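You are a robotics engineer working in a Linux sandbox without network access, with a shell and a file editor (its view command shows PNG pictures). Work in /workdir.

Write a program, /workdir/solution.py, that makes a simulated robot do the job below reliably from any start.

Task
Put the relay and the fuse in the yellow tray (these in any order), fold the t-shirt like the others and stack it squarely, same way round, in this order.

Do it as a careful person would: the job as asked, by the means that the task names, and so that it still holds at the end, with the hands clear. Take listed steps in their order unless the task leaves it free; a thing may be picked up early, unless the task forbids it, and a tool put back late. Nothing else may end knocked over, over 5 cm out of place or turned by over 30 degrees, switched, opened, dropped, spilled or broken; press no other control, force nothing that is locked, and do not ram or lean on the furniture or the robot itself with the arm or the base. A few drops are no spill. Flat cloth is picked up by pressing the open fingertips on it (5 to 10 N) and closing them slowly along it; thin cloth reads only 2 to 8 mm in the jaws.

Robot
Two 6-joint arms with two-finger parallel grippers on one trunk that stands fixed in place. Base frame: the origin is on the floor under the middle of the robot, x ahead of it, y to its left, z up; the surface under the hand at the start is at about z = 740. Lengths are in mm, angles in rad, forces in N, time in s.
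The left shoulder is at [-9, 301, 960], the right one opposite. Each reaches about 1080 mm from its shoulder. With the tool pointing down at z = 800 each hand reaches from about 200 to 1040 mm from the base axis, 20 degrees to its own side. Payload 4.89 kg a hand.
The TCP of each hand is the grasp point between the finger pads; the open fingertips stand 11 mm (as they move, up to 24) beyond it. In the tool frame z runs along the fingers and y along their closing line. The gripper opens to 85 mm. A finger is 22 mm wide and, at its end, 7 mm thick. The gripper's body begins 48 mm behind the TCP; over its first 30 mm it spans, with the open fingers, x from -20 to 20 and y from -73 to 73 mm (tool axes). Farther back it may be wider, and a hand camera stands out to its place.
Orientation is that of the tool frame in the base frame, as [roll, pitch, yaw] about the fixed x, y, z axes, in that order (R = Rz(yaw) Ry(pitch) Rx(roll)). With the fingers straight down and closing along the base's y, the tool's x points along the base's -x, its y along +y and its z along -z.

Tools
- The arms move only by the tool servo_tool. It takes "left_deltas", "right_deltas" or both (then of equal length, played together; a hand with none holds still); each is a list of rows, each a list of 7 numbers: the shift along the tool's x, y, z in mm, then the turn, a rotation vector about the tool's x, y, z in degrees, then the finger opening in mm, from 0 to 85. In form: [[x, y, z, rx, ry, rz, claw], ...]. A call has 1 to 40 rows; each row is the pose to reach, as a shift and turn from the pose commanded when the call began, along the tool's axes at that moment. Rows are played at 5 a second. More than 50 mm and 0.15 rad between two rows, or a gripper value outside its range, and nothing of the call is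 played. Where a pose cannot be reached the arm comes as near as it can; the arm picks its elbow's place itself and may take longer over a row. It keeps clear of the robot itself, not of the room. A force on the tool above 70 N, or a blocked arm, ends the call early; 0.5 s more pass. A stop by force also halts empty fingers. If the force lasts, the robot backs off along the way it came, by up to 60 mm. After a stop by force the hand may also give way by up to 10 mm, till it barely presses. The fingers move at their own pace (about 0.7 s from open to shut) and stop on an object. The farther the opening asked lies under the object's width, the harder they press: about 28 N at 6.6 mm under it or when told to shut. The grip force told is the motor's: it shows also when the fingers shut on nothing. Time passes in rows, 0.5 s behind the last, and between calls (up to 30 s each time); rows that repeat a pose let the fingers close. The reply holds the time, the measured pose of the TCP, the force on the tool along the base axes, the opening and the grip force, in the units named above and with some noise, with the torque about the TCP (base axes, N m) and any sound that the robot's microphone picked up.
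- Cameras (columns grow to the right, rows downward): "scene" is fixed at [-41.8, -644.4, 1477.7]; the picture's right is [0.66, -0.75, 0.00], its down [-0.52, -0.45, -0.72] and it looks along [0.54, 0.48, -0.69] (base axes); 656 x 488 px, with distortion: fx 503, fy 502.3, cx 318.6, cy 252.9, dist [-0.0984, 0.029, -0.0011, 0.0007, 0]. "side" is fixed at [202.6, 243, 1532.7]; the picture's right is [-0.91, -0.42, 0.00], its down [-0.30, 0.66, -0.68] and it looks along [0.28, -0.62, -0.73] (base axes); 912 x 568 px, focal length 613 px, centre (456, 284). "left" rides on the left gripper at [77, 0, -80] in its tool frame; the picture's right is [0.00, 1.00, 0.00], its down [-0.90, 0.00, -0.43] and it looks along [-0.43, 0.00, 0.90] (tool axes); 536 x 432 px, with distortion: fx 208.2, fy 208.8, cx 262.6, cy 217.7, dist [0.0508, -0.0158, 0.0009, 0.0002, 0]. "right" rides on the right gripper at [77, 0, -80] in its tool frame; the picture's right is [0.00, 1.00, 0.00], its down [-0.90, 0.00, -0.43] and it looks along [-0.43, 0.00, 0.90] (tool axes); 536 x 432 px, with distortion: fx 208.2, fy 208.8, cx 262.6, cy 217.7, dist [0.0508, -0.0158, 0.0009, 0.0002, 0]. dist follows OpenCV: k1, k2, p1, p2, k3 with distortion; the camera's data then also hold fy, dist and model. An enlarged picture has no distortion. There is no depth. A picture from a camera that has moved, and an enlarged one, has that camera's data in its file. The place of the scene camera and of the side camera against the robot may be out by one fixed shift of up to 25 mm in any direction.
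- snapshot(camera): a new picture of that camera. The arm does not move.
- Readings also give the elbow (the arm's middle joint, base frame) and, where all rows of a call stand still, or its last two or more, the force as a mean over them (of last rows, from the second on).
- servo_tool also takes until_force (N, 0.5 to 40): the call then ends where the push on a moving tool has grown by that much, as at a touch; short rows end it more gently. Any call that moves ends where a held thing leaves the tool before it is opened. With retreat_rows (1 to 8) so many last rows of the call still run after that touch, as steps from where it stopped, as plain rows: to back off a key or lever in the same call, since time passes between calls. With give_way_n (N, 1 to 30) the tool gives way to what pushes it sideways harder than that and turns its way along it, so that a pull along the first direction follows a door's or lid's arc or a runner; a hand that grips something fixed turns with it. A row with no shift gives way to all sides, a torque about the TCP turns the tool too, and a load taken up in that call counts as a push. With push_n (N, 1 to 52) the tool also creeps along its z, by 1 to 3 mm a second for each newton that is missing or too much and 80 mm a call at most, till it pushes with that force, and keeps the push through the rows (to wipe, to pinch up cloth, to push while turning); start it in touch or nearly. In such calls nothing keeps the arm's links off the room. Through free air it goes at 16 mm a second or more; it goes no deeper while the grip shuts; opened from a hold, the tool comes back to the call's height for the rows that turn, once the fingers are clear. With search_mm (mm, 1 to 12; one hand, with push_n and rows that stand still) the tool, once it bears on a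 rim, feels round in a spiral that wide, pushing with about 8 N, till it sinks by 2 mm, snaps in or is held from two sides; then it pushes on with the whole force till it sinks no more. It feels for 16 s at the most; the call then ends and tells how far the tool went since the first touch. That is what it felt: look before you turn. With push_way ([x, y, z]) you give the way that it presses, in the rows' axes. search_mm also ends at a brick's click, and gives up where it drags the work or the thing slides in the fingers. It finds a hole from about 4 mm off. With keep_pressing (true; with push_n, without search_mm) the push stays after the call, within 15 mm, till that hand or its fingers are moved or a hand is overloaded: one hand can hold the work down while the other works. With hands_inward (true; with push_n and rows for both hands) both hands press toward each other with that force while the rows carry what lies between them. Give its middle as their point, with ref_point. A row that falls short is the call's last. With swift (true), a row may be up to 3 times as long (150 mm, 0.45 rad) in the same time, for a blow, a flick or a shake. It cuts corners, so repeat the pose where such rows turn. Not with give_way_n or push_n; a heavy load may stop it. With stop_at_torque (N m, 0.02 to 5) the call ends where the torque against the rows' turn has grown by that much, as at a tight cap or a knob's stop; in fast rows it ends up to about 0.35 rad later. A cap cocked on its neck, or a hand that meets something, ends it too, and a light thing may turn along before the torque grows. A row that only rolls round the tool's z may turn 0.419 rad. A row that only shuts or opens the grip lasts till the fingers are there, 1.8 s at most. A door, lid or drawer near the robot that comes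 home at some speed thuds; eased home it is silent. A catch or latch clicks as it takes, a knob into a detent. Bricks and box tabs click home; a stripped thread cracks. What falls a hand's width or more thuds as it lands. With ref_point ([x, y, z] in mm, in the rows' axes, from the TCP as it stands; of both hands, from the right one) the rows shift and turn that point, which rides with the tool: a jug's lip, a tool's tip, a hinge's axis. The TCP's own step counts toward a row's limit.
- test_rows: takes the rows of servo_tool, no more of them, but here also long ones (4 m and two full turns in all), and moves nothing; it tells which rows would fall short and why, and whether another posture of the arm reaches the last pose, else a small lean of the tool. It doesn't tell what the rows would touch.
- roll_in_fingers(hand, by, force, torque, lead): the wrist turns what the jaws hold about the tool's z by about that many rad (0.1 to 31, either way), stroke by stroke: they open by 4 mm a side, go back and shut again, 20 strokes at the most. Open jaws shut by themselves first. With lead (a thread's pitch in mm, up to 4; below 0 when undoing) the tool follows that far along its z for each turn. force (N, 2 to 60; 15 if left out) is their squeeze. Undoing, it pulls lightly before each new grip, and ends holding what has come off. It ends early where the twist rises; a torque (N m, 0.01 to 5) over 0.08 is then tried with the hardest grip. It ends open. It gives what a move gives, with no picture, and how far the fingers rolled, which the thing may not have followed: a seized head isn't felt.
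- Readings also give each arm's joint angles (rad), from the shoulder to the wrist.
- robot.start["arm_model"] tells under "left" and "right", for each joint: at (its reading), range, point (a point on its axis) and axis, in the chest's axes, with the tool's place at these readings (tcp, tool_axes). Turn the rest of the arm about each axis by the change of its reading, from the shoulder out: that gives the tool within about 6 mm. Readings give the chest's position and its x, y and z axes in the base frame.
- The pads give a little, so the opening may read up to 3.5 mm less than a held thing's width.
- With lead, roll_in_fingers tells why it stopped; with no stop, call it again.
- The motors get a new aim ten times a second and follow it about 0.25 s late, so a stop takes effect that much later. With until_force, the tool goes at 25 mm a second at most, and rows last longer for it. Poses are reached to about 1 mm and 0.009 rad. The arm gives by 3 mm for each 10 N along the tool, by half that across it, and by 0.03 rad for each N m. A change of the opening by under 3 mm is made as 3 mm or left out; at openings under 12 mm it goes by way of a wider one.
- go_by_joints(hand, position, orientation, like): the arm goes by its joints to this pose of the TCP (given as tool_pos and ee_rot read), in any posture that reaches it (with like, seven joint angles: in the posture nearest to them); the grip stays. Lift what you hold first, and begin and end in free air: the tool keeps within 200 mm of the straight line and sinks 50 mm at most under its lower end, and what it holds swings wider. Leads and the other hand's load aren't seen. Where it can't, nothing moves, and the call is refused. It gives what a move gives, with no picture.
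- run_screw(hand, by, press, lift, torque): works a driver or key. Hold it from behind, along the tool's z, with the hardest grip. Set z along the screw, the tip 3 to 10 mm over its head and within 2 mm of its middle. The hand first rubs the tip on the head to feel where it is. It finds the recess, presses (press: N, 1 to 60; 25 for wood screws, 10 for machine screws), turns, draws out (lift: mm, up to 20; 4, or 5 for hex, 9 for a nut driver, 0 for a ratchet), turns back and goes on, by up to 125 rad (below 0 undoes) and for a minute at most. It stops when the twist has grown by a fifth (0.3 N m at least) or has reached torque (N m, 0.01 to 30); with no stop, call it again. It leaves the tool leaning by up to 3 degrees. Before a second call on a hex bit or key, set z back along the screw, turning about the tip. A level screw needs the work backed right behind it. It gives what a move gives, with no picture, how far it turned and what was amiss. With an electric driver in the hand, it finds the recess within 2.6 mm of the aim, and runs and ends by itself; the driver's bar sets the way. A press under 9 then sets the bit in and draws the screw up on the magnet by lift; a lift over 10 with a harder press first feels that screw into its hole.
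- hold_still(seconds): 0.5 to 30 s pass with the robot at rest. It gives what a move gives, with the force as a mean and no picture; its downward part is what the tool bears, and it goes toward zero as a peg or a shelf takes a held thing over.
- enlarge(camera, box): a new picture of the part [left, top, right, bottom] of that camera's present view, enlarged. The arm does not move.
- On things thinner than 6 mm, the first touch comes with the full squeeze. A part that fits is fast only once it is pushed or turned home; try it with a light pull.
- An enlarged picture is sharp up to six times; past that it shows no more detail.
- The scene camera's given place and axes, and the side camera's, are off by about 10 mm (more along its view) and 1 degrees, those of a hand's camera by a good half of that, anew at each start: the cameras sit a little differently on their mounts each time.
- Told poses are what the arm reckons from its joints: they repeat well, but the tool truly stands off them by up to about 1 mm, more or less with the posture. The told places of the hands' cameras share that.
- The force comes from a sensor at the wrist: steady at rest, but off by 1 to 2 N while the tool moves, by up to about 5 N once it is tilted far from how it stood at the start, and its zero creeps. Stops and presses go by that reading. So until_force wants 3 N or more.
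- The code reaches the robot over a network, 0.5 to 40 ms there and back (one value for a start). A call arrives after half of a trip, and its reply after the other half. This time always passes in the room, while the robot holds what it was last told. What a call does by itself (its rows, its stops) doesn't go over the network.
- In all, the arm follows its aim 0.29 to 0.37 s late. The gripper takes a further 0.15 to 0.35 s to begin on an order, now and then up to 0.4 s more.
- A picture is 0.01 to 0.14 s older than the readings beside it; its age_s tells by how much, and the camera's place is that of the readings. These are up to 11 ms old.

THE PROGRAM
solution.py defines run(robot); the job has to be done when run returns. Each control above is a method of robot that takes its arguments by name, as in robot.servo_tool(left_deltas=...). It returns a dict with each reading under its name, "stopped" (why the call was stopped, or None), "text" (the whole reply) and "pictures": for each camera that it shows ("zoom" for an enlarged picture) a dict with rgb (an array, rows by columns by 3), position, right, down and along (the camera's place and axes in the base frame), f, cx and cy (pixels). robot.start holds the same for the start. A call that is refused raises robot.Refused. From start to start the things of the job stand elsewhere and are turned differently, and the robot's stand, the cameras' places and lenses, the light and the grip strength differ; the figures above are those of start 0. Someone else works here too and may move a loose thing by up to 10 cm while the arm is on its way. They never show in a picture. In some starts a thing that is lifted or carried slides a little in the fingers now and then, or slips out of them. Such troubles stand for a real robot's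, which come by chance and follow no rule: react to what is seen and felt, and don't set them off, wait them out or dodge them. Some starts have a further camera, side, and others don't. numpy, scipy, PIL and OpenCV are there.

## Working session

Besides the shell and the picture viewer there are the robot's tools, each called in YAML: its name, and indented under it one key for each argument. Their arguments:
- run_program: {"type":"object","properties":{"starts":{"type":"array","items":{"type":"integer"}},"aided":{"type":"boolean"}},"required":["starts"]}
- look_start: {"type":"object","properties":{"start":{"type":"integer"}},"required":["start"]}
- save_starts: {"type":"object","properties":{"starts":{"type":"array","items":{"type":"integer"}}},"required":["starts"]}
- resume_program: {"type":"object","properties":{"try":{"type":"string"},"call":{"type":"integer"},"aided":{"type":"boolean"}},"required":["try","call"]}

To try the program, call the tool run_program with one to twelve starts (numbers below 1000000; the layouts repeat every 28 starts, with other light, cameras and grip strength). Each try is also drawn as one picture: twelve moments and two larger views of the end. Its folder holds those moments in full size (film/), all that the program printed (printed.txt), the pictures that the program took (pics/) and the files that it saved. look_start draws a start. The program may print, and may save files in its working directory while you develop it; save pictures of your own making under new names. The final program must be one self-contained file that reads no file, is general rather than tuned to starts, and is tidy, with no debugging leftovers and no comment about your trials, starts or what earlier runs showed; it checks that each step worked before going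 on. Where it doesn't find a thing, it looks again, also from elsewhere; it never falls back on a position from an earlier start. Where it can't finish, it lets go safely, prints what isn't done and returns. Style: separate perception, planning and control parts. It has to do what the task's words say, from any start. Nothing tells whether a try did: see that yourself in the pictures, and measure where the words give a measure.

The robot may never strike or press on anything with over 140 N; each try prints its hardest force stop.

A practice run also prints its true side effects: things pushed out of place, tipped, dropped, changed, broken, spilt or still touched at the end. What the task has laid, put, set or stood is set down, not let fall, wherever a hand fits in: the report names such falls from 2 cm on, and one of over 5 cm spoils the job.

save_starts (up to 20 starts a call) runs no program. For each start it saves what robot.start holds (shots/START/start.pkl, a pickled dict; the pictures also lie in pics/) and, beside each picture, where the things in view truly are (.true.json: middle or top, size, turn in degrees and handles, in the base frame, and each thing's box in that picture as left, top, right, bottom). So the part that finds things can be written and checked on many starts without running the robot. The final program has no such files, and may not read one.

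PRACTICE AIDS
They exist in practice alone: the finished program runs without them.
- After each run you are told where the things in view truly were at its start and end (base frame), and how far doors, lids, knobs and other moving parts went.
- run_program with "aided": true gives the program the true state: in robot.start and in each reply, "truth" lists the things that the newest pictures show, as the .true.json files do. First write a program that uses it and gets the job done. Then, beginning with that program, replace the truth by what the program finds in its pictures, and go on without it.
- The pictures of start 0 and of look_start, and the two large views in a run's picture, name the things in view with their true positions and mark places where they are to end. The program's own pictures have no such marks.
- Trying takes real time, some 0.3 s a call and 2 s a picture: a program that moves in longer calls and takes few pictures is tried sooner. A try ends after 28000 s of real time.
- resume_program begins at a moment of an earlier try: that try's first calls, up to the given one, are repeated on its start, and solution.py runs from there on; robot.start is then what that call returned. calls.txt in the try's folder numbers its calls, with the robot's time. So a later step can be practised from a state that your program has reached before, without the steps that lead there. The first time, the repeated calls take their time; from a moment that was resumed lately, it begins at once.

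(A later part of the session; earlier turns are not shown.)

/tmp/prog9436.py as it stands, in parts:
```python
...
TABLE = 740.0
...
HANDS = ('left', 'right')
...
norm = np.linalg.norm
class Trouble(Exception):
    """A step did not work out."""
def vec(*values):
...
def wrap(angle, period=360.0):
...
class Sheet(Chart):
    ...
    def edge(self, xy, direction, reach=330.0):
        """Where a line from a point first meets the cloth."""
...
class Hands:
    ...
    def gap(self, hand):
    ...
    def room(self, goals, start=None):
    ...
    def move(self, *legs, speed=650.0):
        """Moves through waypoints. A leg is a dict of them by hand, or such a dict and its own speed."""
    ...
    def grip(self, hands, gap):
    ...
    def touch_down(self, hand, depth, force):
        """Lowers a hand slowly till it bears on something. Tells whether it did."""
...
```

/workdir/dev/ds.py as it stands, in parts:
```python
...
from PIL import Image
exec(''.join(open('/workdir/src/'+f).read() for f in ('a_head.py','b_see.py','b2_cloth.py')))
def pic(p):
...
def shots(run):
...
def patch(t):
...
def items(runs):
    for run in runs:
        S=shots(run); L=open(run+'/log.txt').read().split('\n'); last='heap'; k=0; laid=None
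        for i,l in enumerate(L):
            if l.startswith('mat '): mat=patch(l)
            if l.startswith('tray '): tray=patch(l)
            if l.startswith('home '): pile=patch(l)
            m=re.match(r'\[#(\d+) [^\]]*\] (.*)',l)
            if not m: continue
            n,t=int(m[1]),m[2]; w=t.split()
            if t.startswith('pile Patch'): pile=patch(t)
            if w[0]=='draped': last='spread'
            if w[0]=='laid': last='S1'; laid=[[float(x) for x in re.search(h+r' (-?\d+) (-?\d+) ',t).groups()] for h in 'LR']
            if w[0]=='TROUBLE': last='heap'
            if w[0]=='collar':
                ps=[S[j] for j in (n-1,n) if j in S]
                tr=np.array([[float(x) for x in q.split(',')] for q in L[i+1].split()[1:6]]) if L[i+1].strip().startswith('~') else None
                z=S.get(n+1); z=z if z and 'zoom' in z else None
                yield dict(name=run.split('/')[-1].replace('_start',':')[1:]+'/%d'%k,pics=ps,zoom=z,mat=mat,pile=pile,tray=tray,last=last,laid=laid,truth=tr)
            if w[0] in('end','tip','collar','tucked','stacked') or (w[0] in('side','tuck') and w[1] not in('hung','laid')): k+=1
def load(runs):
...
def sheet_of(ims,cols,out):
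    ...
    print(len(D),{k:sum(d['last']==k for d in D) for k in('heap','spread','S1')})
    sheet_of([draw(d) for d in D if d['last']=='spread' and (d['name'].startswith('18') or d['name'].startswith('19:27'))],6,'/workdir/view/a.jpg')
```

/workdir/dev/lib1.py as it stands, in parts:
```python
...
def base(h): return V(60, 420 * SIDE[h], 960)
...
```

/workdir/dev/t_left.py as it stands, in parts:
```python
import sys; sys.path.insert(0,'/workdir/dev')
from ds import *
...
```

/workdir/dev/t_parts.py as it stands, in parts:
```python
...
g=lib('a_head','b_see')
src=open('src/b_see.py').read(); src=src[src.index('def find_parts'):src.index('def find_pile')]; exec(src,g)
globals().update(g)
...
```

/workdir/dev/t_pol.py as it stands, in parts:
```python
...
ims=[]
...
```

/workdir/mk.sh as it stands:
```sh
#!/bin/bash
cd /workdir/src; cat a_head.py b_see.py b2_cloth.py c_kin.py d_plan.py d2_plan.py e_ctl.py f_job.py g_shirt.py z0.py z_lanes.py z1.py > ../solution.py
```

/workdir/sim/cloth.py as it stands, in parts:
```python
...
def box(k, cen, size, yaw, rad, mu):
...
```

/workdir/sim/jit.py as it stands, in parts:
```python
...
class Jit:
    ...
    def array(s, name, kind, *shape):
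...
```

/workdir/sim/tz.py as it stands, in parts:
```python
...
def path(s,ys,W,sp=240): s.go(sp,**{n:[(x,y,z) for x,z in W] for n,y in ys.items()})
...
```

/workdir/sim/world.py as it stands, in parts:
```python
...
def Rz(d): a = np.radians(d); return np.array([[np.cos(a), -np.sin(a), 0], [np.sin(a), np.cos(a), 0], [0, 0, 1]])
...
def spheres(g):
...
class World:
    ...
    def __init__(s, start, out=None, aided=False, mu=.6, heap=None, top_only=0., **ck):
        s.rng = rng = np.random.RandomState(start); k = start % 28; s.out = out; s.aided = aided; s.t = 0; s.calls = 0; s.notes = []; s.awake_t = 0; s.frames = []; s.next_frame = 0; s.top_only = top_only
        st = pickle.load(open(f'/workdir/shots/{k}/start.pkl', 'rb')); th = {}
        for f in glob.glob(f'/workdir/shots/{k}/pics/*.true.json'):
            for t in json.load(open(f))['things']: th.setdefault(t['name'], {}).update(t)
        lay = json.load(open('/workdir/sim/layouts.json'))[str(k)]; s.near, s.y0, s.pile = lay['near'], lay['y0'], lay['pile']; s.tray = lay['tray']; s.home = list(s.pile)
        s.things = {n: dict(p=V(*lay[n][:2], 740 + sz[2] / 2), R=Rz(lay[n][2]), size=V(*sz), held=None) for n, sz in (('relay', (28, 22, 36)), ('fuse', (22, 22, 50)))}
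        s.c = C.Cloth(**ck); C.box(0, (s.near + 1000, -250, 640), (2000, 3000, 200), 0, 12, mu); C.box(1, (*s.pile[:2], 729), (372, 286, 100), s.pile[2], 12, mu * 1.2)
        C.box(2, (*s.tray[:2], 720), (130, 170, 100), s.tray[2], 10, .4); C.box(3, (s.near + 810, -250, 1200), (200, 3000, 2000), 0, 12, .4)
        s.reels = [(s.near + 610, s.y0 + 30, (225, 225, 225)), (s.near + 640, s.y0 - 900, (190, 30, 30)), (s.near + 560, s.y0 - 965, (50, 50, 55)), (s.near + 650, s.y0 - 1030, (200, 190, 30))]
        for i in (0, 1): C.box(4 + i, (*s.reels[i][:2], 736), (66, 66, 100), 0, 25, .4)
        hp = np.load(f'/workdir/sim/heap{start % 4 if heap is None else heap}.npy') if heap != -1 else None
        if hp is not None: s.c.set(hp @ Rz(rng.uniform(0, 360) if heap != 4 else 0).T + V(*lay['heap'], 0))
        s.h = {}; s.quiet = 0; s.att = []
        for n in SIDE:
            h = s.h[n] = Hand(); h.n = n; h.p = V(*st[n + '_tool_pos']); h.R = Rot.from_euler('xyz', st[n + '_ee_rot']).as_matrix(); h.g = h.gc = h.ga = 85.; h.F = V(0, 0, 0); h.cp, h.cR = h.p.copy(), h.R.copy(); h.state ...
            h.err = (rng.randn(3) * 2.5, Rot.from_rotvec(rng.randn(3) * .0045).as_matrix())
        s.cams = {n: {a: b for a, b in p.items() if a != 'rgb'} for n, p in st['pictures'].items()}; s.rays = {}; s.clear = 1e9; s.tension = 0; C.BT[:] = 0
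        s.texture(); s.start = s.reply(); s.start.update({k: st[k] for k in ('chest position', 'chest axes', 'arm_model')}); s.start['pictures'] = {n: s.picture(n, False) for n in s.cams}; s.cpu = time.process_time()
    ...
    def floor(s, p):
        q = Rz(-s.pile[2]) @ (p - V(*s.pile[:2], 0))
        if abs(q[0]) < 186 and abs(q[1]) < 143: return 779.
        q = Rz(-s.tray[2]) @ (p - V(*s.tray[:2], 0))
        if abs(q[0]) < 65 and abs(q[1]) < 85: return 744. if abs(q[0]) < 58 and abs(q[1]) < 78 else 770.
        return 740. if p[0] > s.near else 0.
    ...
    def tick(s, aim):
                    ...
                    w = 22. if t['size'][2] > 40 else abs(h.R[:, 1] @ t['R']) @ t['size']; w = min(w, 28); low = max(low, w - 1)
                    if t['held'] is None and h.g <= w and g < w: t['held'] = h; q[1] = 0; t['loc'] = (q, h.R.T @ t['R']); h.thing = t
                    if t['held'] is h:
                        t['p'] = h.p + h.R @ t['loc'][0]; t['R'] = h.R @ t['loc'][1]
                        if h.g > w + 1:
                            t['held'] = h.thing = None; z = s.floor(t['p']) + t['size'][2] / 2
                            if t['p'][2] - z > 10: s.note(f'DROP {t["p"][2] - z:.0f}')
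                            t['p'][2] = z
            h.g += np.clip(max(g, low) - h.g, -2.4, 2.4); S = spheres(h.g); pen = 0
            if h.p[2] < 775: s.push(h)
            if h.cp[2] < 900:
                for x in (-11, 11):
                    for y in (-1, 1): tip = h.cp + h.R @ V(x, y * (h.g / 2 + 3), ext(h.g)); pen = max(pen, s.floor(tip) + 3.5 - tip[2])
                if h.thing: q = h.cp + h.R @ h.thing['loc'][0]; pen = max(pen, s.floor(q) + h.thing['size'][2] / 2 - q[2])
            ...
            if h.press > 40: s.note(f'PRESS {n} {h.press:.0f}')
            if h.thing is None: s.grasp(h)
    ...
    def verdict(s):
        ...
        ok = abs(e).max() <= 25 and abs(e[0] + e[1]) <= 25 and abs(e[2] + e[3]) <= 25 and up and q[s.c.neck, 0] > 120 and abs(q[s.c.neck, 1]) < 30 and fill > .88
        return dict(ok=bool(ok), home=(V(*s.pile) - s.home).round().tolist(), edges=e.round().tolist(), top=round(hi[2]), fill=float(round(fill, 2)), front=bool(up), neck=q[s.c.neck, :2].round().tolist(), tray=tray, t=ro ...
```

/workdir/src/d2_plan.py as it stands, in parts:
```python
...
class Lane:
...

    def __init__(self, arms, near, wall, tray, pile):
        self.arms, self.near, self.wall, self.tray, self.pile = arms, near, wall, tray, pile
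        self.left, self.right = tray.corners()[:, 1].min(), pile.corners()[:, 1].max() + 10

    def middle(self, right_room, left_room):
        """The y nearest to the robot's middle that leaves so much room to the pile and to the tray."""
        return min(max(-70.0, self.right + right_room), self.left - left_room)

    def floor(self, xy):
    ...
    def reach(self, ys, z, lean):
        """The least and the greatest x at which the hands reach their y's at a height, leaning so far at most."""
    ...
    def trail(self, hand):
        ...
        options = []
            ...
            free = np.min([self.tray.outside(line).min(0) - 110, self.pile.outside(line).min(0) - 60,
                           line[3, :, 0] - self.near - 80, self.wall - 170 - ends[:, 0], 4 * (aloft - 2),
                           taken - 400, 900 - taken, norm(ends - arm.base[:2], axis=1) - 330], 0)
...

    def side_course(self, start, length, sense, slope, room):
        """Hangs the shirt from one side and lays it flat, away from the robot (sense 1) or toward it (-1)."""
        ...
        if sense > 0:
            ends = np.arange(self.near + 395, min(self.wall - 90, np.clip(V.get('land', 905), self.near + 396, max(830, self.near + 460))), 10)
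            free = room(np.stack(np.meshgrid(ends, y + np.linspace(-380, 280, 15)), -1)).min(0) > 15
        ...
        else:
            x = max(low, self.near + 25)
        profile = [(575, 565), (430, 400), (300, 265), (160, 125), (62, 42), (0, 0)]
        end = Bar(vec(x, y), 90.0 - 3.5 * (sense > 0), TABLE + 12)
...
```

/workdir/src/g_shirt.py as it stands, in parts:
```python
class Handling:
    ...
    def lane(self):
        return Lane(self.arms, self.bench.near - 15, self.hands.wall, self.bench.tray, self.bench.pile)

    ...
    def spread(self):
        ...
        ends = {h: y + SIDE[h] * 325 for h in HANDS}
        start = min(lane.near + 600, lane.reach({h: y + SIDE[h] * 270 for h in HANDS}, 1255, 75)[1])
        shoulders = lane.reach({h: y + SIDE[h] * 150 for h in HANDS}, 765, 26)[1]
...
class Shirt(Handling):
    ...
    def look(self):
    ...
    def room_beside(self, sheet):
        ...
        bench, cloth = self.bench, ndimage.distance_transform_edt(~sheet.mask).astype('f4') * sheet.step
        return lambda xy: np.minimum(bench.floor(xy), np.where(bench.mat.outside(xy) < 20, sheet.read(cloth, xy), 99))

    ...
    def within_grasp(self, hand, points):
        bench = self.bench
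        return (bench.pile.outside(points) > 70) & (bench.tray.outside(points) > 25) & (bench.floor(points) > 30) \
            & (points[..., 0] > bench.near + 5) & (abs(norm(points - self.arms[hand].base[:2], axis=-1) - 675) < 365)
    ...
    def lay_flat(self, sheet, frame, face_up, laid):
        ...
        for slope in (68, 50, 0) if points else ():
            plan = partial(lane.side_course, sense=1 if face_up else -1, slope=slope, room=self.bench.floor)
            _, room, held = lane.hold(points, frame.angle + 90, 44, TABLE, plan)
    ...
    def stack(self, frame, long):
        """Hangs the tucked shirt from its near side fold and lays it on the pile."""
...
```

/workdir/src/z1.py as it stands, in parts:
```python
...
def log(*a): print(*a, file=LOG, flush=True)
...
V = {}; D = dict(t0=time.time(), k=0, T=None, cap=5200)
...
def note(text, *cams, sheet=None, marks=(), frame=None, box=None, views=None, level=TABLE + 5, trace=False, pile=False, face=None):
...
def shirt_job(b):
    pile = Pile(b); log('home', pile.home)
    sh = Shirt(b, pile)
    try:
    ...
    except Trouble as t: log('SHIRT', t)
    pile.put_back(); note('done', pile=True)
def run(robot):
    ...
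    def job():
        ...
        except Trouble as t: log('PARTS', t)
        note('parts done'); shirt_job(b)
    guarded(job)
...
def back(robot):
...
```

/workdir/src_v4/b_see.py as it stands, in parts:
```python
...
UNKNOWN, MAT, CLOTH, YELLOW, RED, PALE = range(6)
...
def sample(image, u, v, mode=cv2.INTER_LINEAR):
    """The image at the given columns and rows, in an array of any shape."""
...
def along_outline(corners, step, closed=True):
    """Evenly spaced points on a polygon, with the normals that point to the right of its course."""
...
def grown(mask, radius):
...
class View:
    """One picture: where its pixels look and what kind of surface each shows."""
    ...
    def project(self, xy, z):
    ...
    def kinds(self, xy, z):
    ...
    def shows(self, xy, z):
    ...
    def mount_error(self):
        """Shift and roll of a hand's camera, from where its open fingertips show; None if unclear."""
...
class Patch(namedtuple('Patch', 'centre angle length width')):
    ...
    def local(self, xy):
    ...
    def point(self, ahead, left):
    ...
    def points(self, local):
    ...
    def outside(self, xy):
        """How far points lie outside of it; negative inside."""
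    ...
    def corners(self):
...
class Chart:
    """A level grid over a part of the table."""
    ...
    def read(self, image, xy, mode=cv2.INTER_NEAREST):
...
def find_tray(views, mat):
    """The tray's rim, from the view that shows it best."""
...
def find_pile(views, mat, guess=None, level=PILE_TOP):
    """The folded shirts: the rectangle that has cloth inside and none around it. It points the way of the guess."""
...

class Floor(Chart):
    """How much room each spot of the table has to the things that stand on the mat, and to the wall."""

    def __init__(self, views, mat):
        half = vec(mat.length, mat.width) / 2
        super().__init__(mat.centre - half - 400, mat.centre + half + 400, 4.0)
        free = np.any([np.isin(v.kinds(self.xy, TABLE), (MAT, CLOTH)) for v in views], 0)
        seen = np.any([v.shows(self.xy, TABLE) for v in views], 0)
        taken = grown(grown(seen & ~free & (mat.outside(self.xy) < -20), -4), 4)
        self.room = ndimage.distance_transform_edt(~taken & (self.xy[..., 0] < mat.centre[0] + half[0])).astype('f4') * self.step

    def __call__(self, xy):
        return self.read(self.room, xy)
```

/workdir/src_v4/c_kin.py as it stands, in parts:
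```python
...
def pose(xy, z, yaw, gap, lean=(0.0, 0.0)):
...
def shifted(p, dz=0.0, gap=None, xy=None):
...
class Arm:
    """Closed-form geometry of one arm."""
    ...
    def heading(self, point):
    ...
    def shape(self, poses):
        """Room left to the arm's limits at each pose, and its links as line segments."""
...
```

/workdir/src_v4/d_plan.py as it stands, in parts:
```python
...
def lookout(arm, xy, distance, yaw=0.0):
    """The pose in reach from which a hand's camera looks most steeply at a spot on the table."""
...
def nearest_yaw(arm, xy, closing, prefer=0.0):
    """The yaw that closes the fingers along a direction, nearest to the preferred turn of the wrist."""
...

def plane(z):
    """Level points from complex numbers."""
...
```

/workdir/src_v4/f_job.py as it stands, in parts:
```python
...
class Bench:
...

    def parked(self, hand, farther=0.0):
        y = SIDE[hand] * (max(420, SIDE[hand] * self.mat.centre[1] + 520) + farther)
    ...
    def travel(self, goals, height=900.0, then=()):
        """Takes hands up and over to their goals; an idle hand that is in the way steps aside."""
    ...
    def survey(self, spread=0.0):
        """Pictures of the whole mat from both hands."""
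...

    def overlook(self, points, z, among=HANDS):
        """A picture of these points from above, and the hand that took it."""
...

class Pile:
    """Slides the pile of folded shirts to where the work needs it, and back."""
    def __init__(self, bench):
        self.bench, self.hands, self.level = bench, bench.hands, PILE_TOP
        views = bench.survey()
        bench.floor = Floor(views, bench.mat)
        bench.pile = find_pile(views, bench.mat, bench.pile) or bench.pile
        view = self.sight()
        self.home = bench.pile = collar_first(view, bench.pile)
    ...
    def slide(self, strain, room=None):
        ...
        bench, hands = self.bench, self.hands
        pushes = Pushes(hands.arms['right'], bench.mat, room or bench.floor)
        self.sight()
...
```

```bash
cd /workdir; cp -r src src_v5; python3 - <<'E'
import re
def sub(f,a,b,n=1):
    s=open('src/'+f).read(); assert s.count(a)>=1,(f,a); open('src/'+f,'w').write(s.replace(a,b) if n==0 else s.replace(a,b,n))
s=open('src/b_see.py').read()
s=s[:s.index('class Floor(Chart):')]+'''class Floor(Chart):
    """How much room each spot has to the wall and to what stands on the mat or left of it, the tray apart."""

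    def __init__(self, views, mat, tray):
        half = vec(mat.length, mat.width) / 2
        super().__init__(mat.centre - half - 400, mat.centre + half + 400, 4.0)
        ahead, left = np.moveaxis(self.xy - mat.centre - half, -1, 0)
        free = np.any([np.isin(v.kinds(self.xy, TABLE), (MAT, CLOTH)) for v in views], 0)
        seen = np.any([v.shows(self.xy, TABLE) for v in views], 0)
        taken = grown(grown(seen & ~free & (mat.outside(self.xy) < -20) & (tray.outside(self.xy) > 30), -4), 4)
        colour = np.log(sample(views[0].rgb, *views[0].project(self.xy, TABLE)) + 5)
        tone = colour - np.median(colour[(abs(left - 55) < 25) & (abs(ahead + half[0]) < 250)], 0)
        plain = (abs(tone[..., 1]) < 0.22) & (abs(tone[..., 0] - tone[..., 2]) < 0.11)
        taken |= ~plain & ~free & (left > 30) & (tray.outside(self.xy) > 30)
        self.room = ndimage.distance_transform_edt(~taken & (ahead < 0)).astype('f4') * self.step

    def __call__(self, xy):
        return self.read(self.room, xy)
'''
open('src/b_see.py','w').write(s)
sub('d_plan.py','def plane(z):','''def stages(start, goal, count):
    """So many places of a rectangle on the straight way to a goal, turning as little as its shape allows."""
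    turn = wrap(goal.angle - start.angle, 180)
    return [start._replace(centre=start.centre + k * (goal.centre - start.centre), angle=start.angle + k * turn)
            for k in np.linspace(0, 1, count)]


def tray_berth(arm, tray, mat, room):
    """The place farthest to the left to which the tray can be carried, to stand along the mat's edge."""
    rim = tray.local(along_outline(tray.corners(), 20.0)[0])
    least = min(18.0, room(tray.points(rim)).min() - 2)
    corner = mat.point(-mat.length / 2, mat.width / 2)
    spots = Chart(corner + (110, -70), corner + (520, 80), 10.0).xy.reshape(-1, 2)
    spots = spots[abs(norm(spots - (0, tray.width / 2) - arm.base[:2], axis=1) - 640) < 265]
    for xy in spots[np.argsort(0.06 * abs(spots[:, 0] - tray.centre[0]) - spots[:, 1])]:
        goal = tray._replace(centre=xy, angle=0.0)
        if room(goal.points(rim)).min() > 18 and all(room(s.points(rim)).min() > least for s in stages(tray, goal, 8)):
            return goal
    return tray


def tray_course(arm, tray, goal):
    """The poses by which a hand on the middle of a long wall takes the tray to a goal."""
    options = []
    for side in (1, -1):
        places = stages(tray, goal, 7)
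        spots = np.array([p.point(0, side * (p.width / 2 - 3)) for p in places])
        yaws = nearest_yaw(arm, spots[3], places[3].angle + 90) + vec(*(p.angle - places[3].angle for p in places))
        strain = np.maximum(0, abs(norm(spots - arm.base[:2], axis=1) - 640) - 270).max()
        options.append((10 * strain + spots[:, 1].max(), [pose(xy, TABLE + 33, yaw, 38) for xy, yaw in zip(spots, yaws)]))
    return min(options, key=lambda o: o[0])[1]


def plane(z):''')
sub('d2_plan.py','''    def __init__(self, arms, near, wall, tray, pile):
        self.arms, self.near, self.wall, self.tray, self.pile = arms, near, wall, tray, pile
''','''    def __init__(self, arms, near, wall, tray, pile, room):
        self.arms, self.near, self.wall, self.tray, self.pile, self.room = arms, near, wall, tray, pile, room
''')
sub('d2_plan.py','''        return min(max(-70.0, self.right + right_room), self.left - left_room)
''','''        low, high = self.right + right_room, self.left - left_room
        return np.clip(-70.0, low, high) if low < high else (low + high) / 2

    def depth(self, right, left):
        """The x up to which the mat is free between two y's."""
        xs = np.arange(self.near + 395, self.wall, 10)
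        free = self.room(np.stack(np.meshgrid(xs, np.linspace(right, left, 25)), -1)).min(0) > 35
        return xs[max(0, np.logical_and.accumulate(free).sum() - 1)]
''')
sub('d2_plan.py','def side_course(self, start, length, sense, slope, room):','def side_course(self, start, length, sense, slope):')
s=open('src/d2_plan.py').read(); a=s.index("            ends = np.arange(self.near + 395, min(self.wall - 90"); b=s.index("        else:\n            x = max(low")
s=s[:a]+"            x = min(high, self.wall - 100, self.depth(y - 330, y + 330), np.clip(895, self.near + 395, max(820, self.near + 455)))\n"+s[b:]
open('src/d2_plan.py','w').write(s)
sub('d2_plan.py',"line[3, :, 0] - self.near - 80,","line[3, :, 0] - self.near - 80, self.left - line[3, :, 1],\n                           self.room(line).min(0) - 60,")
sub('g_shirt.py',"self.bench.tray, self.bench.pile)","self.bench.tray, self.bench.pile, self.bench.room)")
sub('g_shirt.py',", slope=slope, room=self.bench.floor)",", slope=slope)")
sub('g_shirt.py',"start = min(lane.near + 600, lane.reach(","start = min(lane.near + 600, lane.depth(y - 300, y + 330), lane.reach(")
sub('g_shirt.py',"np.minimum(bench.floor(xy), np.where(","np.minimum(bench.room(xy), np.where(")
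sub('g_shirt.py',"(bench.tray.outside(points) > 25) & (bench.floor(points) > 30)","(bench.room(points) > 28)")
sub('f_job.py','''    def parked(self''','''    def room(self, xy):
        """How much room spots of the table have to the things that stand on it."""
        return np.minimum(self.floor(xy), self.tray.outside(xy))

    def parked(self''')
sub('f_job.py','''    def overlook(self, points, z, among=HANDS):''','''    def map_floor(self):
        """Notes where the table is free, and where the pile lies."""
        views = self.survey()
        self.tray = find_tray(views, self.mat) or self.tray
        self.floor = Floor(views, self.mat, self.tray)
        self.pile = find_pile(views, self.mat, self.pile) or self.pile

    def overlook(self, points, z, among=HANDS):''')
sub('f_job.py','''        views = bench.survey()
        bench.floor = Floor(views, bench.mat)
        bench.pile = find_pile(views, bench.mat, bench.pile) or bench.pile
''','')
sub('f_job.py',"room or bench.floor)","room or bench.room)")
sub('f_job.py','class Pile:','''class Tray:
    """Sets the tray aside to make room for the shirt, and back."""

    def __init__(self, bench):
        self.bench, self.hands, self.arm = bench, bench.hands, bench.arms['left']
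        self.home = None

    def sight(self):
        bench = self.bench
        for distance in (330, 560):
            xy = bench.tray.centre
            bench.travel({'left': [lookout(self.arm, xy, distance, self.arm.heading(xy))]}, 860)
            tray = find_tray([self.hands.look('left')], bench.mat)
            if tray:
                bench.tray = tray
                return tray
        raise Trouble('the tray is not to be seen')

    def carry(self, goal):
        """Pinches a wall of the tray and takes it to a goal, just clear of the table."""
        hands = self.hands
        for _ in range(4):
            tray = self.bench.tray
            if norm(tray.centre - goal.centre) < 22 and abs(wrap(tray.angle - goal.angle, 180)) < 12:
                return
            course = tray_course(self.arm, tray, goal)
            self.bench.travel({'left': [shifted(course[0], 90)]}, 860, [({'left': [shifted(course[0], 24)]}, 250)])
            if not hands.touch_down('left', 25, 6):
                hands.grip(['left'], 0)
                note('tray held', 'side')
                if hands.gap('left') > 0.5:
                    hands.move({'left': [shifted(p, 6, 0) for p in course] + [shifted(course[-1], gap=0)]}, speed=160)
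                    self.bench.tray = goal
                note('tray set', 'side')
                hands.grip(['left'], 30)
            hands.move({'left': [shifted(hands.pose['left'], 90)]}, speed=250)
            self.sight()
            note('tray %s' % (self.bench.tray,))
        raise Trouble('the tray does not get to its place')

    def set_aside(self):
        tray = self.sight()
        berth = tray_berth(self.arm, tray, self.bench.mat, self.bench.floor)
        note('berth %s' % (berth,))
        if tray.corners()[:, 1].min() < min(310, berth.corners()[:, 1].min() - 50):
            self.home = tray
            self.carry(berth)

    def put_back(self):
        if self.home:
            self.sight()
            self.carry(self.home)


class Pile:''')
sub('z1.py','''    pile = Pile(b); log('home', pile.home)
''','''    b.map_floor(); tray = Tray(b)
    try: V.get('keep') or tray.set_aside()
    except Trouble as t: log('TRAY', t)
    pile = Pile(b); log('home', pile.home)
''')
sub('z1.py',"    pile.put_back(); note('done', pile=True)","    pile.put_back(); note('pile back', pile=True); tray.put_back(); note('done', 'scene')")
# stand-in: movable tray
s=open('sim/world.py').read()
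s=s.replace("            h.g += np.clip(max(g, low) - h.g, -2.4, 2.4); S = spheres(h.g); pen = 0\n","""            q = Rz(-s.tray[2]) @ (h.cp - V(*s.tray[:2], 0)); yaw = np.degrees(np.arctan2(h.R[1, 0], h.R[0, 0]))
            if getattr(h, 'tray', None) is None and g < 3 and h.g < 8 and h.cp[2] < 785 and abs(abs(q[0]) - 63) < 16 and abs(q[1]) < 60: h.tray = (q, s.tray[2] - yaw, [Rz(-s.tray[2]) @ (t['p'] - V(*s.tray[:2], 0)) for t in s.things.values()])
            if getattr(h, 'tray', None) is not None:
                low = 2.5; a = yaw + h.tray[1]; s.tray = [*(h.cp - Rz(a) @ h.tray[0])[:2], a]; C.box(2, (*s.tray[:2], 720), (130, 170, 100), a, 10, .4)
                for t, l in zip(s.things.values(), h.tray[2]): t['p'] = V(*s.tray[:2], 0) + Rz(a) @ l
                if h.g > 8: h.tray = None
            h.g += np.clip(max(g, low) - h.g, -2.4, 2.4); S = spheres(h.g); pen = 0
""").replace("return 744. if abs(q[0]) < 58 and abs(q[1]) < 78 else 770.","return 743.").replace("s.home = list(s.pile)","s.home = list(s.pile); s.tray0 = list(s.tray)").replace("tray=tray, t=","tray=tray, tray_off=(V(*s.tray) - s.tray0).round().tolist(), t=")
open('sim/world.py','w').write(s)
E
cat > dev/t_floor.py <<'E'
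import sys; sys.path.insert(0,'/workdir/dev')
from ds import *
exec(''.join(open('/workdir/src/'+f).read() for f in ('c_kin.py','d_plan.py')))
arm=Arm('left',pickle.load(open('/workdir/shots/0/start.pkl','rb'))); ims=[]
for run in sorted(glob.glob('/workdir/runs/01[6-9]_*')):
    try:
        S=shots(run); L=open(run+'/log.txt').read().split('\n')
        mat=patch([l for l in L if l.startswith('mat ')][0]); n=int(re.match(r'\[#(\d+)',[l for l in L if 'parts done' in l][0])[1])
    except Exception as e: continue
    ps=[p for k,p in S.items() if k>n][:2]
    vs=[]
    for p in ps:
        e=View(pic(p)).mount_error(); vs.append(View(pic(p),np.zeros(4) if e is None else e))
    tray=find_tray(vs,mat) or patch([l for l in L if l.startswith('tray ')][0])
    F=Floor(vs,mat,tray); import time; t=time.time(); B=tray_berth(arm,tray,mat,F); c=mat.point(-mat.length/2,mat.width/2)
    print(run[-12:],mat.length,(tray.centre-c).round(),round(tray.length),round(tray.width),(B.centre-c).round(),round(time.time()-t,2))
    g=Chart(c+(-30,-330),c+(740,300),2.2); xy=g.xy[::-1,::-1]
    im=np.clip(sample(vs[0].rgb,*vs[0].project(xy,TABLE))*.9,0,255).astype('u1')[...,::-1].copy(); im[F(xy)<2]//=np.array([2,2,1],'u1')
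    px=lambda p: np.round(np.c_[xy.shape[1]-1-(p[:,1]-g.low[1])/2.2,xy.shape[0]-1-(p[:,0]-g.low[0])/2.2]).astype('i4')
    cv2.polylines(im,[px(B.corners())],True,(0,140,0),1); cv2.putText(im,run[-11:],(130,14),0,.5,(0,0,0)); 
    for p in tray_course(arm,tray,B): cv2.circle(im,tuple(int(v) for v in px(p[None,:2])[0]),2,(0,0,255))
    ims.append(im)
sheet_of(ims[:18],6,'/workdir/view/a.jpg')
E
python3 dev/t_floor.py
```

```text
/018_start14 675.0 [ 95. -63.] 172 134 [440.  70.] 0.0
/018_start16 685.0 [ 282. -102.] 172 133 [450.  70.] 0.0
/018_start18 685.0 [ 285. -107.] 167 133 [390.  70.] 0.0
/018_start19 685.0 [ 277. -101.] 167 133 [320.  70.] 0.0
/018_start22 680.0 [ 282. -100.] 166 132 [440.  70.] 0.0
/018_start26 680.0 [ 280. -101.] 165 132 [440.  70.] 0.0
/019_start12 680.0 [ 286. -110.] 168 131 [460.  70.] 0.0
/019_start15 685.0 [ 285. -104.] 166 131 [460.  70.] 0.0
s/019_start2 685.0 [ 283. -105.] 170 131 [450.  70.] 0.0
/019_start27 695.0 [127. -73.] 174 128 [330.  70.] 0.0
s/019_start5 685.0 [ 160. -232.] 168 128 [430.  70.] 0.0
s/019_start6 690.0 [282. -99.] 163 133 [320.  70.] 0.0
```

View /workdir/view/a.jpg

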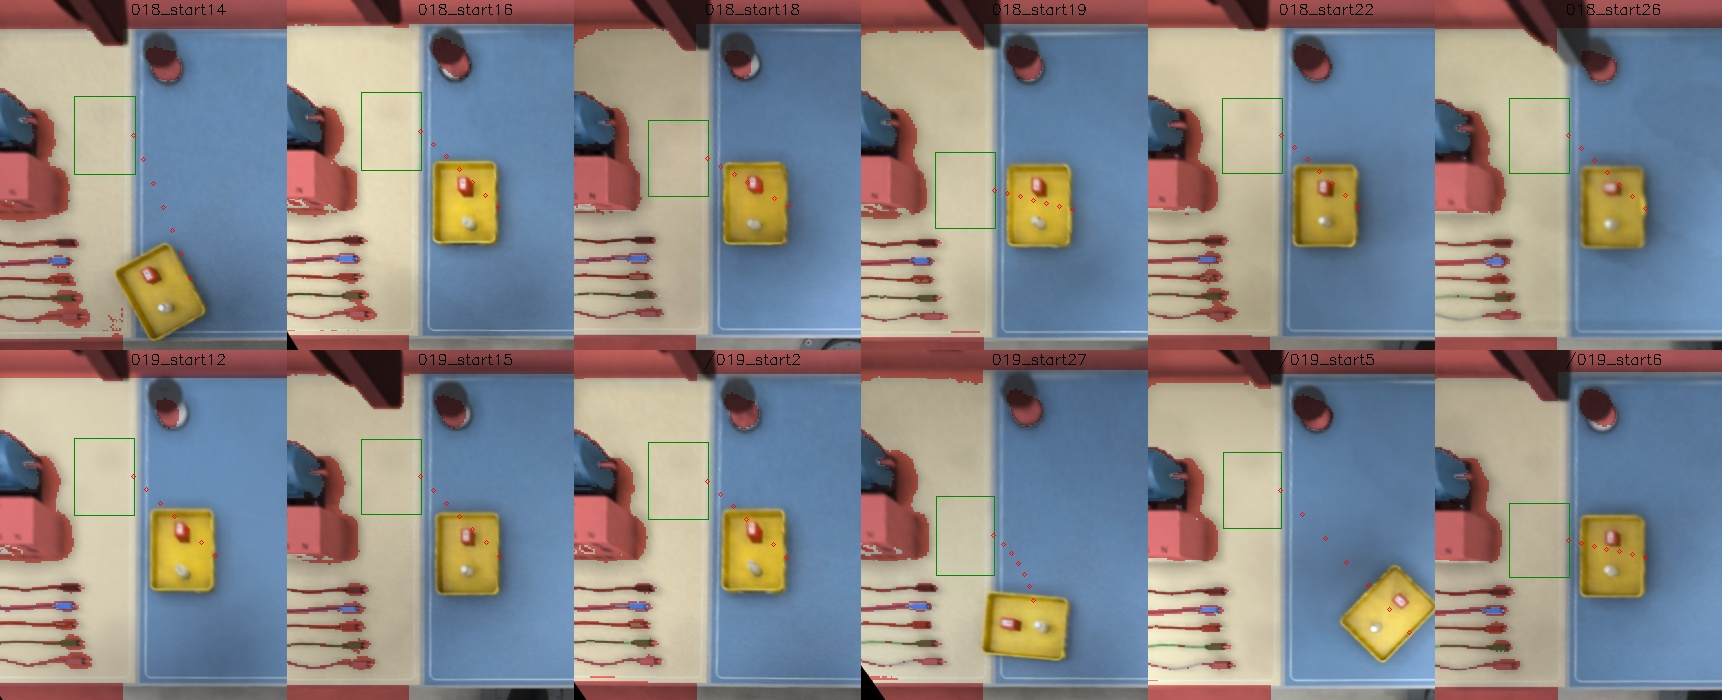

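```bash
cd /workdir; ./mk.sh; cat sim/run.py | head -30; time python3 sim/run.py solution.py 0,5,9,15,27,3,6,10 aided=1 Lg=24 film=3 init=flat 2>&1 | cut -c1-420; for k in 0 5 9 15 27 3 6 10; do echo == $k; grep -h "berth\|] tray P\|slope\|] tuck \|] stack \|strain\|TROUBLE\|TRAY\|Error\|SHIRT\|WHY" /tmp/s/$k/log.txt | cut -c1-170; done
```

```text
"""run.py prog.py starts [k=v ...]"""
import sys, os, runpy, shutil, traceback, time, io, contextlib, multiprocessing as mp
os.environ['OPENBLAS_NUM_THREADS'] = os.environ['OMP_NUM_THREADS'] = '1'
sys.path.insert(0, '/workdir/sim')
import numpy as np, cv2; cv2.setNumThreads(1)
import world
def one(a):
    prog, st, kw = a; kw = dict(kw); out = f"/tmp/{kw.pop('tag', 's')}/{st}"; shutil.rmtree(out, True); os.makedirs(out + '/pics'); os.chdir(out); t = time.time()
    world.World.film_dt = kw.pop('film', 1.5); init = kw.pop('init', None); kw.setdefault('Lg', 32)
    w = world.World(st, out, **kw); buf = io.StringIO(); err = ''
    with contextlib.redirect_stdout(buf):
        try:
            g = runpy.run_path(prog, {'WORLD': w}); g[init or 'run'](w)
        except Exception: err = traceback.format_exc()[-700:]
    open('printed.txt', 'w').write(buf.getvalue() + err); w.frames.append(w.film()); fr = w.frames
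    for p in range(0, len(fr), 30):
        f = fr[p:p + 30]; f += [f[0] * 0] * (-len(f) % 6); cv2.imwrite(f'film{p // 30}.jpg', np.vstack([np.hstack(f[i:i + 6]) for i in range(0, len(f), 6)])[..., ::-1])
    c = np.array([*w.c.x.mean(0)[:2], 760]); cv2.imwrite('end.png', w.view(c + [-150, 0, 330], c, 190, 400, 400, np.array([1., 0, 0]))[..., ::-1]); np.save('x.npy', w.c.x)
    return f"{st}: {w.verdict()} real {time.time() - t:.0f} {w.notes[:6]} {err}"
if __name__ == '__main__':
    starts = [x for a in sys.argv[2].split(',') for x in (range(int(a.split('-')[0]), int(a.split('-')[1]) + 1) if '-' in a else [int(a)])]
    def val(v):
        try: return eval(v, {'__builtins__': {}})
        except Exception: return v
    kw = {a.split('=')[0]: val(a.split('=')[1]) for a in sys.argv[3:]}; prog = f'/tmp/prog{os.getpid()}.py'; shutil.copy(sys.argv[1], prog)
    with mp.Pool(2, maxtasksperchild=1) as p:
        for r in p.imap(one, [(prog, s, kw) for s in starts]): print(r.replace("'", ''), flush=True)
0: {ok: False, home: [0.0, 0.0, 0.0], edges: [-14.0, 117.0, 707.0, -338.0], top: 22, fill: 0.24, front: True, neck: [-73.0, 222.0], tray: [True, True], tray_off: [2.0, 159.0, -0.0], t: 56, awake: 50, clear: 75} real 24 [] 
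5: {ok: True, home: [3.0, 4.0, 1.0], edges: [-15.0, -1.0, 5.0, 10.0], top: 80, fill: 0.92, front: True, neck: [148.0, -12.0], tray: [True, True], tray_off: [-0.0, -0.0, 0.0], t: 174, awake: 126, clear: 34} real 86 [] 
9: {ok: False, home: [1.0, -3.0, -2.0], edges: [-29.0, 19.0, 19.0, 65.0], top: 49, fill: 0.86, front: True, neck: [131.0, -46.0], tray: [True, True], tray_off: [2.0, 2.0, 0.0], t: 169, awake: 168, clear: 28} real 108 [] 
15: {ok: False, home: [0.0, 0.0, 0.0], edges: [-26.0, 15.0, 746.0, -363.0], top: 24, fill: 0.21, front: True, neck: [-29.0, 248.0], tray: [True, True], tray_off: [4.0, 160.0, -0.0], t: 51, awake: 38, clear: 203} real 24 [] 
27: {ok: False, home: [6.0, 4.0, 1.0], edges: [-10.0, -0.0, 37.0, -1.0], top: 65, fill: 0.91, front: True, neck: [154.0, 4.0], tray: [True, True], tray_off: [1.0, 0.0, -0.0], t: 169, awake: 163, clear: 22} real 109 [] 
3: {ok: False, home: [-8.0, 5.0, 0.0], edges: [-58.0, 111.0, 707.0, -656.0], top: 47, fill: 0.0, front: True, neck: [-103.0, 538.0], tray: [True, True], tray_off: [-0.0, -0.0, 360.0], t: 142, awake: 142, clear: 46} real 87 [] 
6: {ok: True, home: [3.0, 5.0, -1.0], edges: [-7.0, -1.0, 13.0, 2.0], top: 52, fill: 0.94, front: True, neck: [156.0, 6.0], tray: [True, True], tray_off: [-1.0, 0.0, 0.0], t: 195, awake: 148, clear: 44} real 101 [] 
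10: {ok: False, home: [0.0, 0.0, 0.0], edges: [43.0, -91.0, 453.0, -360.0], top: 109, fill: 0.34, front: True, neck: [103.0, 267.0], tray: [True, True], tray_off: [0.0, -0.0, 360.0], t: 37, awake: 37, clear: 281} real 22 [] 
== 0
[#11 t=6.4 real=4] berth Patch(centre=([540., 115.]), angle=0.0, length=172.4893341064453, width=132.23910522460938) |
[#19 t=18.9 real=9] tray Patch(centre=([540.2, 114.9]), angle=-0.03810882568359375, length=173.3955535888672, width=132.61085510253906) |
[#26 t=25.6 real=12] strain 19 |
[#31 t=29.8 real=15] slope 68 room 42 |
== 5
[#11 t=6.5 real=4] berth Patch(centre=([435., 515.]), angle=0.0, length=173.03424072265625, width=132.7185821533203) |
[#19 t=20.2 real=10] tray Patch(centre=([435. , 515.4]), angle=-0.03336334228515625, length=174.732177734375, width=133.6807098388672) |
[#29 t=26.7 real=14] slope 68 room 54 |
[#40 t=45.3 real=21] tuck 19 {'short': 0} {'right': ([383. ,  61.7, 762.5,  -0.9,   0. ,  -0. ,  44. ]), 'left': ([791.9,  55.3, 762.5,  -0.9,   0. ,  -0. ,  44. ])} |
[#63 t=102.1 real=40] strain 2 |
[#65 t=106.1 real=40] stack 47 {'right': ([457.4, 103. , 762.5,  91. ,  -0. ,   0. ,  44. ]), 'left': ([453.4, 335. , 762.5,  91. ,  -0. ,   0. ,  44. ])} |
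[#90 t=157.6 real=75] strain 8 |
[#100 t=174.1 real=85] tray Patch(centre=([412.1, 226.2]), angle=-44.34333038330078, length=173.1007080078125, width=132.71974182128906) |
== 9
[#11 t=6.3 real=4] berth Patch(centre=([750., 420.]), angle=0.0, length=173.5630645751953, width=132.9954833984375) |
[#19 t=19.8 real=9] tray Patch(centre=([751.6, 417.8]), angle=-0.07381439208984375, length=174.21556091308594, width=133.29112243652344) |
[#29 t=26.2 real=14] slope 68 room 48 |
[#40 t=45.4 real=23] tuck 27 {'short': 0} {'right': ([573.2, -37.6, 762.5,  -0.9,   0. ,  -0. ,  44. ]), 'left': ([879.9, -42.2, 764.4,  -0.9,  12. ,  -0.2,  44. ])} |
[#64 t=106.0 real=65] strain 6 |
[#66 t=109.9 real=67] stack 51 {'right': ([565.3,  16.1, 762.5,  87.8,   0. ,   0. ,  44. ]), 'left': ([574.1, 244.9, 762.5, -92.2,  -0. ,  -0. ,  44. ])} |
[#77 t=128.4 real=78] TROUBLE cloth sticks out of the stack |
SHIRT the shirt is not folded and stacked neatly
[#87 t=152.6 real=97] strain 16 |
[#97 t=169.2 real=107] tray Patch(centre=([748.3, 167.1]), angle=-83.79899311065674, length=173.5576171875, width=133.0420379638672) |
== 15
[#11 t=6.6 real=5] berth Patch(centre=([495., 265.]), angle=0.0, length=172.8054962158203, width=132.44801330566406) |
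[#19 t=19.0 real=9] tray Patch(centre=([495.2, 265.1]), angle=0.0177153293043375, length=173.03663635253906, width=132.48983764648438) |
[#29 t=25.9 real=12] slope 68 room 45 |
== 27
[#11 t=6.8 real=5] berth Patch(centre=([580., 335.]), angle=0.0, length=173.00753784179688, width=132.525390625) |
[#19 t=20.2 real=11] tray Patch(centre=([579.5, 335.7]), angle=0.14201901853084564, length=173.30970764160156, width=132.63548278808594) |
[#29 t=26.6 real=16] slope 68 room 51 |
[#41 t=46.4 real=25] tuck 30 {'short': 0} {'right': ([479.8, -75.9, 762.5,  -1.2,   0. ,  -0. ,  44. ]), 'left': ([859.7, -83.7, 764.6,  -1.2,  14. ,  -0.3,  44. ])} |
[#60 t=94.9 real=57] strain 2 |
[#62 t=99.2 real=60] stack 42 {'right': ([554.5, -24.5, 762.5,  89.9,   0. ,   0. ,  44. ]), 'left': ([555. , 203. , 762.5,  89.9,   0. ,   0. ,  44. ])} |
[#73 t=118.2 real=72] TROUBLE cloth sticks out of the stack |
SHIRT the shirt is not folded and stacked neatly
[#87 t=152.3 real=99] strain 8 |
[#97 t=168.5 real=109] tray Patch(centre=([580.5, 179.7]), angle=84.92369079589844, length=172.80038452148438, width=132.5245819091797) |
== 3
[#11 t=6.5 real=4] berth Patch(centre=([890., 415.]), angle=0.0, length=173.6038818359375, width=132.83888244628906) |
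[#19 t=18.9 real=10] tray Patch(centre=([890. , 415.4]), angle=0.08401786535978317, length=174.01666259765625, width=133.2323760986328) |
[#29 t=25.3 real=14] slope 68 room -22 |
[#29 t=25.3 real=14] slope 50 room 50 |
[#40 t=43.6 real=25] tuck 18 {'short': 60} {'left': ([623.8, -49.6, 762.5,  -2.4,   0. ,  -0. ,  44. ]), 'right': ([881.6, -60.4, 762.5,  -2.4,   0. ,  -0. ,  44. ])} |
[#63 t=99.4 real=60] strain 29 |
[#65 t=101.7 real=61] TROUBLE the hem is not tucked under squarely |
SHIRT the shirt is not folded and stacked neatly
[#75 t=126.2 real=78] strain 11 |
[#85 t=141.6 real=86] tray Patch(centre=([888.9, 254.3]), angle=-0.1736297607421875, length=173.56332397460938, width=132.895751953125) |
== 6
[#11 t=6.5 real=4] berth Patch(centre=([490., 370.]), angle=0.0, length=172.9087677001953, width=132.86419677734375) |
[#19 t=19.0 real=11] tray Patch(centre=([490.6, 369.6]), angle=0.06399693340063095, length=173.637451171875, width=133.3970947265625) |
[#29 t=25.3 real=15] slope 68 room 58 |
[#40 t=43.9 real=25] tuck 27 {'short': 60} {'left': ([202. , -46.9, 762.5,  -0.6,   0. ,  -0. ,  44. ]), 'right': ([512.2, -50.3, 762.5,  -0.6,   0. ,  -0. ,  44. ])} |
[#64 t=104.3 real=45] strain 0 |
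[#66 t=108.5 real=45] stack 22 {'right': ([214.3, -54.7, 762.5,  86.8,   0. ,   0. ,  44. ]), 'left': ([227. , 171.5, 765. , -93.2,   1.1,  20. ,  44. ])} |
[#99 t=179.5 real=92] strain 7 |
[#109 t=194.6 real=101] tray Patch(centre=([490.2, 204. ]), angle=-1.0005416870117188, length=173.02442932128906, width=132.8899383544922) |
== 10
[#11 t=6.6 real=5] berth Patch(centre=([685., -30.]), angle=0.0, length=173.2989959716797, width=132.57931518554688) |
[#19 t=19.3 real=11] tray Patch(centre=([684.8, -29.6]), angle=-0.0615234375, length=174.250244140625, width=133.17967224121094) |
WHY [('left', np.float64(8.0), [421.0, -298.0, 1166.0, 0.0, 28.0, 0.0, 85.0], 'low', np.float64(281.0), 'wall', np.float64(347.0)), ('right', np.float64(52.0), [657.0, -6
[#21 t=21.5 real=13] TROUBLE the arms have no room for a move |
SHIRT the shirt is not folded and stacked neatly
[#23 t=22.5 real=14] strain 0 |
[#33 t=37.3 real=22] tray Patch(centre=([ 687.9, -196.6]), angle=0.3588756322860718, length=172.93771362304688, width=132.6081085205078) |
real	5m19.839s
user	9m1.760s
sys	0m11.862s
```

```bash
cd /workdir; for k in 0 15 6; do echo == $k; grep -v "^   stop\|push\|pile truth" /tmp/s/$k/log.txt | sed -n '10,32p' | cut -c1-200; done; python3 dev/mont.py 4 430 view/a.jpg /tmp/s/0/n0*.jpg /tmp/s/15/n0*.jpg
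```

```text
== 0
[#30 t=29.8 real=15] collar 0.83 307890 Patch(centre=([ 456.3, -650.1]), angle=(89.95318109570741), length=0, width=0) |
      ~ 697,11,741 224,10,732 830,-478,742 228,-478,586 459,-627,741 top 745
[#31 t=29.8 real=15] face True 1.0000 |
   truth face True
[#31 t=29.8 real=15] side 561 |
      ~ 697,11,741 224,10,732 830,-478,742 226,-478,586 459,-627,741 top 745
[#31 t=29.8 real=15] slope 68 room 42 |
[#34 t=34.3 real=16] down | L 673 -10 761 -90 -0 -0 F0,0,9 g44.0 R 646 -570 763 -90 -0 -0 F0,-0,5 g44.0
[#35 t=36.7 real=17] shut | L 651 -10 765 -90 -0 -0 F0,-1,7 g8.0 R 624 -570 767 -90 -0 -0 F0,1,2 g8.0
[#37 t=42.3 real=19] hung2 | L 167 -9 1341 -91 0 0 F0,-1,-0 g8.0 R 133 -569 1341 -91 0 0 F1,2,-1 g8.0
      ~ 177,-6,1313 140,-4,892 168,-483,1143 119,-503,773 121,-629,1155 top 1331
[#38 t=45.6 real=20] laid | L 637 -9 776 -91 0 0 F-1,-2,0 g8.0 R 603 -569 776 -91 0 0 F-0,0,0 g8.0
      ~ 637,-9,747 360,-8,741 504,-450,741 221,-484,649 448,-630,741 top 801
[#42 t=49.4 real=22] collar 0.49 226332 Patch(centre=([ 495.1, -660.8]), angle=(90.18768148972381), length=0, width=0) |
      ~ 646,-23,741 360,-8,741 503,-452,741 219,-483,649 453,-633,741 top 801
[#42 t=49.4 real=22] anew 0.46 90 corner 0.76 [670.9  -6.9] |
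[#42 t=49.4 real=22] tip left |
      ~ 646,-23,741 360,-8,741 503,-452,741 219,-483,649 453,-633,741 top 801
[#44 t=53.6 real=22] down | L 642 -28 762 -136 -0 -0 F-0,0,5 g50.0
[#45 t=55.9 real=23] shut | L 660 -46 767 -136 -0 -0 F-1,-0,3 g8.0
ABORT
== 15
      ~ 653,149,741 179,148,734 786,-340,742 172,-340,590 415,-489,741 top 745
[#29 t=25.9 real=11] face True 1.0000 |
   truth face True
[#29 t=25.9 real=11] side 564 |
      ~ 653,149,741 179,148,734 786,-340,742 175,-340,590 415,-489,741 top 745
[#29 t=25.9 real=12] slope 68 room 45 |
[#31 t=29.7 real=14] down | L 631 130 763 -90 -0 -0 F-0,0,5 g44.0 R 607 -433 763 -90 -0 -0 F-0,1,4 g44.0
[#32 t=32.1 real=15] shut | L 609 130 767 -90 -0 -0 F0,-1,3 g8.0 R 585 -433 767 -90 -0 -0 F0,1,3 g8.0
[#34 t=37.5 real=17] hung2 | L 307 132 1341 -91 0 0 F-0,-1,-1 g8.0 R 275 -434 1341 -91 -5 9 F-0,2,-1 g8.0
      ~ 330,150,1315 291,136,891 303,-339,1143 271,-362,769 284,-488,1150 top 1328
[#35 t=40.4 real=19] laid | L 592 132 776 -91 0 0 F0,-1,0 g8.0 R 558 -431 776 -91 0 0 F-0,1,0 g8.0
      ~ 618,148,748 347,144,743 437,-340,742 289,-351,741 396,-493,752 top 800
[#39 t=44.2 real=21] collar 0.47 196938 Patch(centre=([ 451. , -521.2]), angle=(85.58233516629608), length=0, width=0) |
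      ~ 622,142,741 345,143,741 437,-340,742 289,-351,741 408,-495,761 top 803
[#39 t=44.2 real=22] anew 0.41 65 corner 0.84 [625.4 140.3] |
[#39 t=44.2 real=22] tip left |
      ~ 622,142,741 345,143,741 437,-340,742 289,-351,741 408,-495,761 top 803
[#41 t=48.5 real=22] down | L 606 125 762 -134 -0 -0 F-0,-0,5 g50.0
[#42 t=50.8 real=23] shut | L 625 108 767 -134 -0 -0 F-0,0,3 g4.0
ABORT
== 6
      ~ 636,253,745 170,252,716 770,-236,743 177,-236,574 399,-385,741 top 746
[#29 t=25.3 real=15] face True 1.0000 |
   truth face True
[#29 t=25.3 real=15] side 559 |
      ~ 636,253,745 170,252,716 770,-236,743 177,-236,574 399,-385,741 top 746
[#29 t=25.3 real=15] slope 68 room 58 |
[#31 t=29.2 real=17] down | L 610 231 763 -90 -0 -0 F-0,0,5 g44.0 R 584 -328 763 -90 -0 -0 F0,-0,4 g44.0
[#32 t=31.5 real=18] shut | L 588 231 767 -90 -0 -0 F-0,-1,3 g8.0 R 562 -327 767 -90 -0 -0 F-0,1,3 g8.0
[#34 t=36.9 real=20] hung2 | L 197 231 1341 -91 0 0 F-0,-1,-1 g8.0 R 167 -327 1341 -91 -10 0 F0,1,-0 g8.0
      ~ 224,251,1325 202,236,893 191,-236,1147 161,-263,774 187,-379,1158 top 1331
[#35 t=40.0 real=22] laid | L 577 231 776 -91 0 0 F-0,-1,0 g8.0 R 543 -327 776 -91 0 0 F-1,1,-0 g8.0
      ~ 594,251,741 258,224,741 403,-231,742 146,-219,557 374,-383,741 top 785
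[#39 t=43.9 real=24] collar 0.64 246879 Patch(centre=([ 361.8, -405.7]), angle=(89.3745180133619), length=0, width=0) |
      ~ 603,246,755 258,224,741 403,-230,741 178,-218,548 366,-384,741 top 782
[#40 t=43.9 real=24] face True 1.0000 |
   truth face True
[#40 t=43.9 real=24] flat? 0.0 [651.  652.5 657. ] [192.5 194. ] [-201.5 -224. ] crease 0.000 |
[#40 t=43.9 real=25] tuck 27 {'short': 60} {'left': ([202. , -46.9, 762.5,  -0.6,   0. ,  -0. ,  44. ]), 'right': ([512.2, -50.3, 762.5,  -0.6,   0. ,  -0. ,  44. ])} |
      ~ 603,246,755 258,224,741 403,-230,741 177,-218,548 366,-384,741 top 782
[#43 t=48.8 real=27] down | L 202 -47 763 -1 0 -0 F-0,-0,4 g44.0 R 512 -50 761 -1 0 -0 F-0,0,9 g44.0
[#44 t=51.1 real=28] shut | L 202 -69 767 -1 0 -0 F0,1,3 g8.0 R 512 -72 765 -1 0 -0 F-1,1,7 g8.0
[#46 t=54.3 real=30] hung2 | L 202 -169 1110 0 0 0 F1,0,-1 g8.0 R 512 -169 1110 0 0 0 F-1,1,-1 g8.0
      ~ 533,-107,777 157,-101,793 546,-131,813 128,-129,854 374,-171,775 top 1096
```

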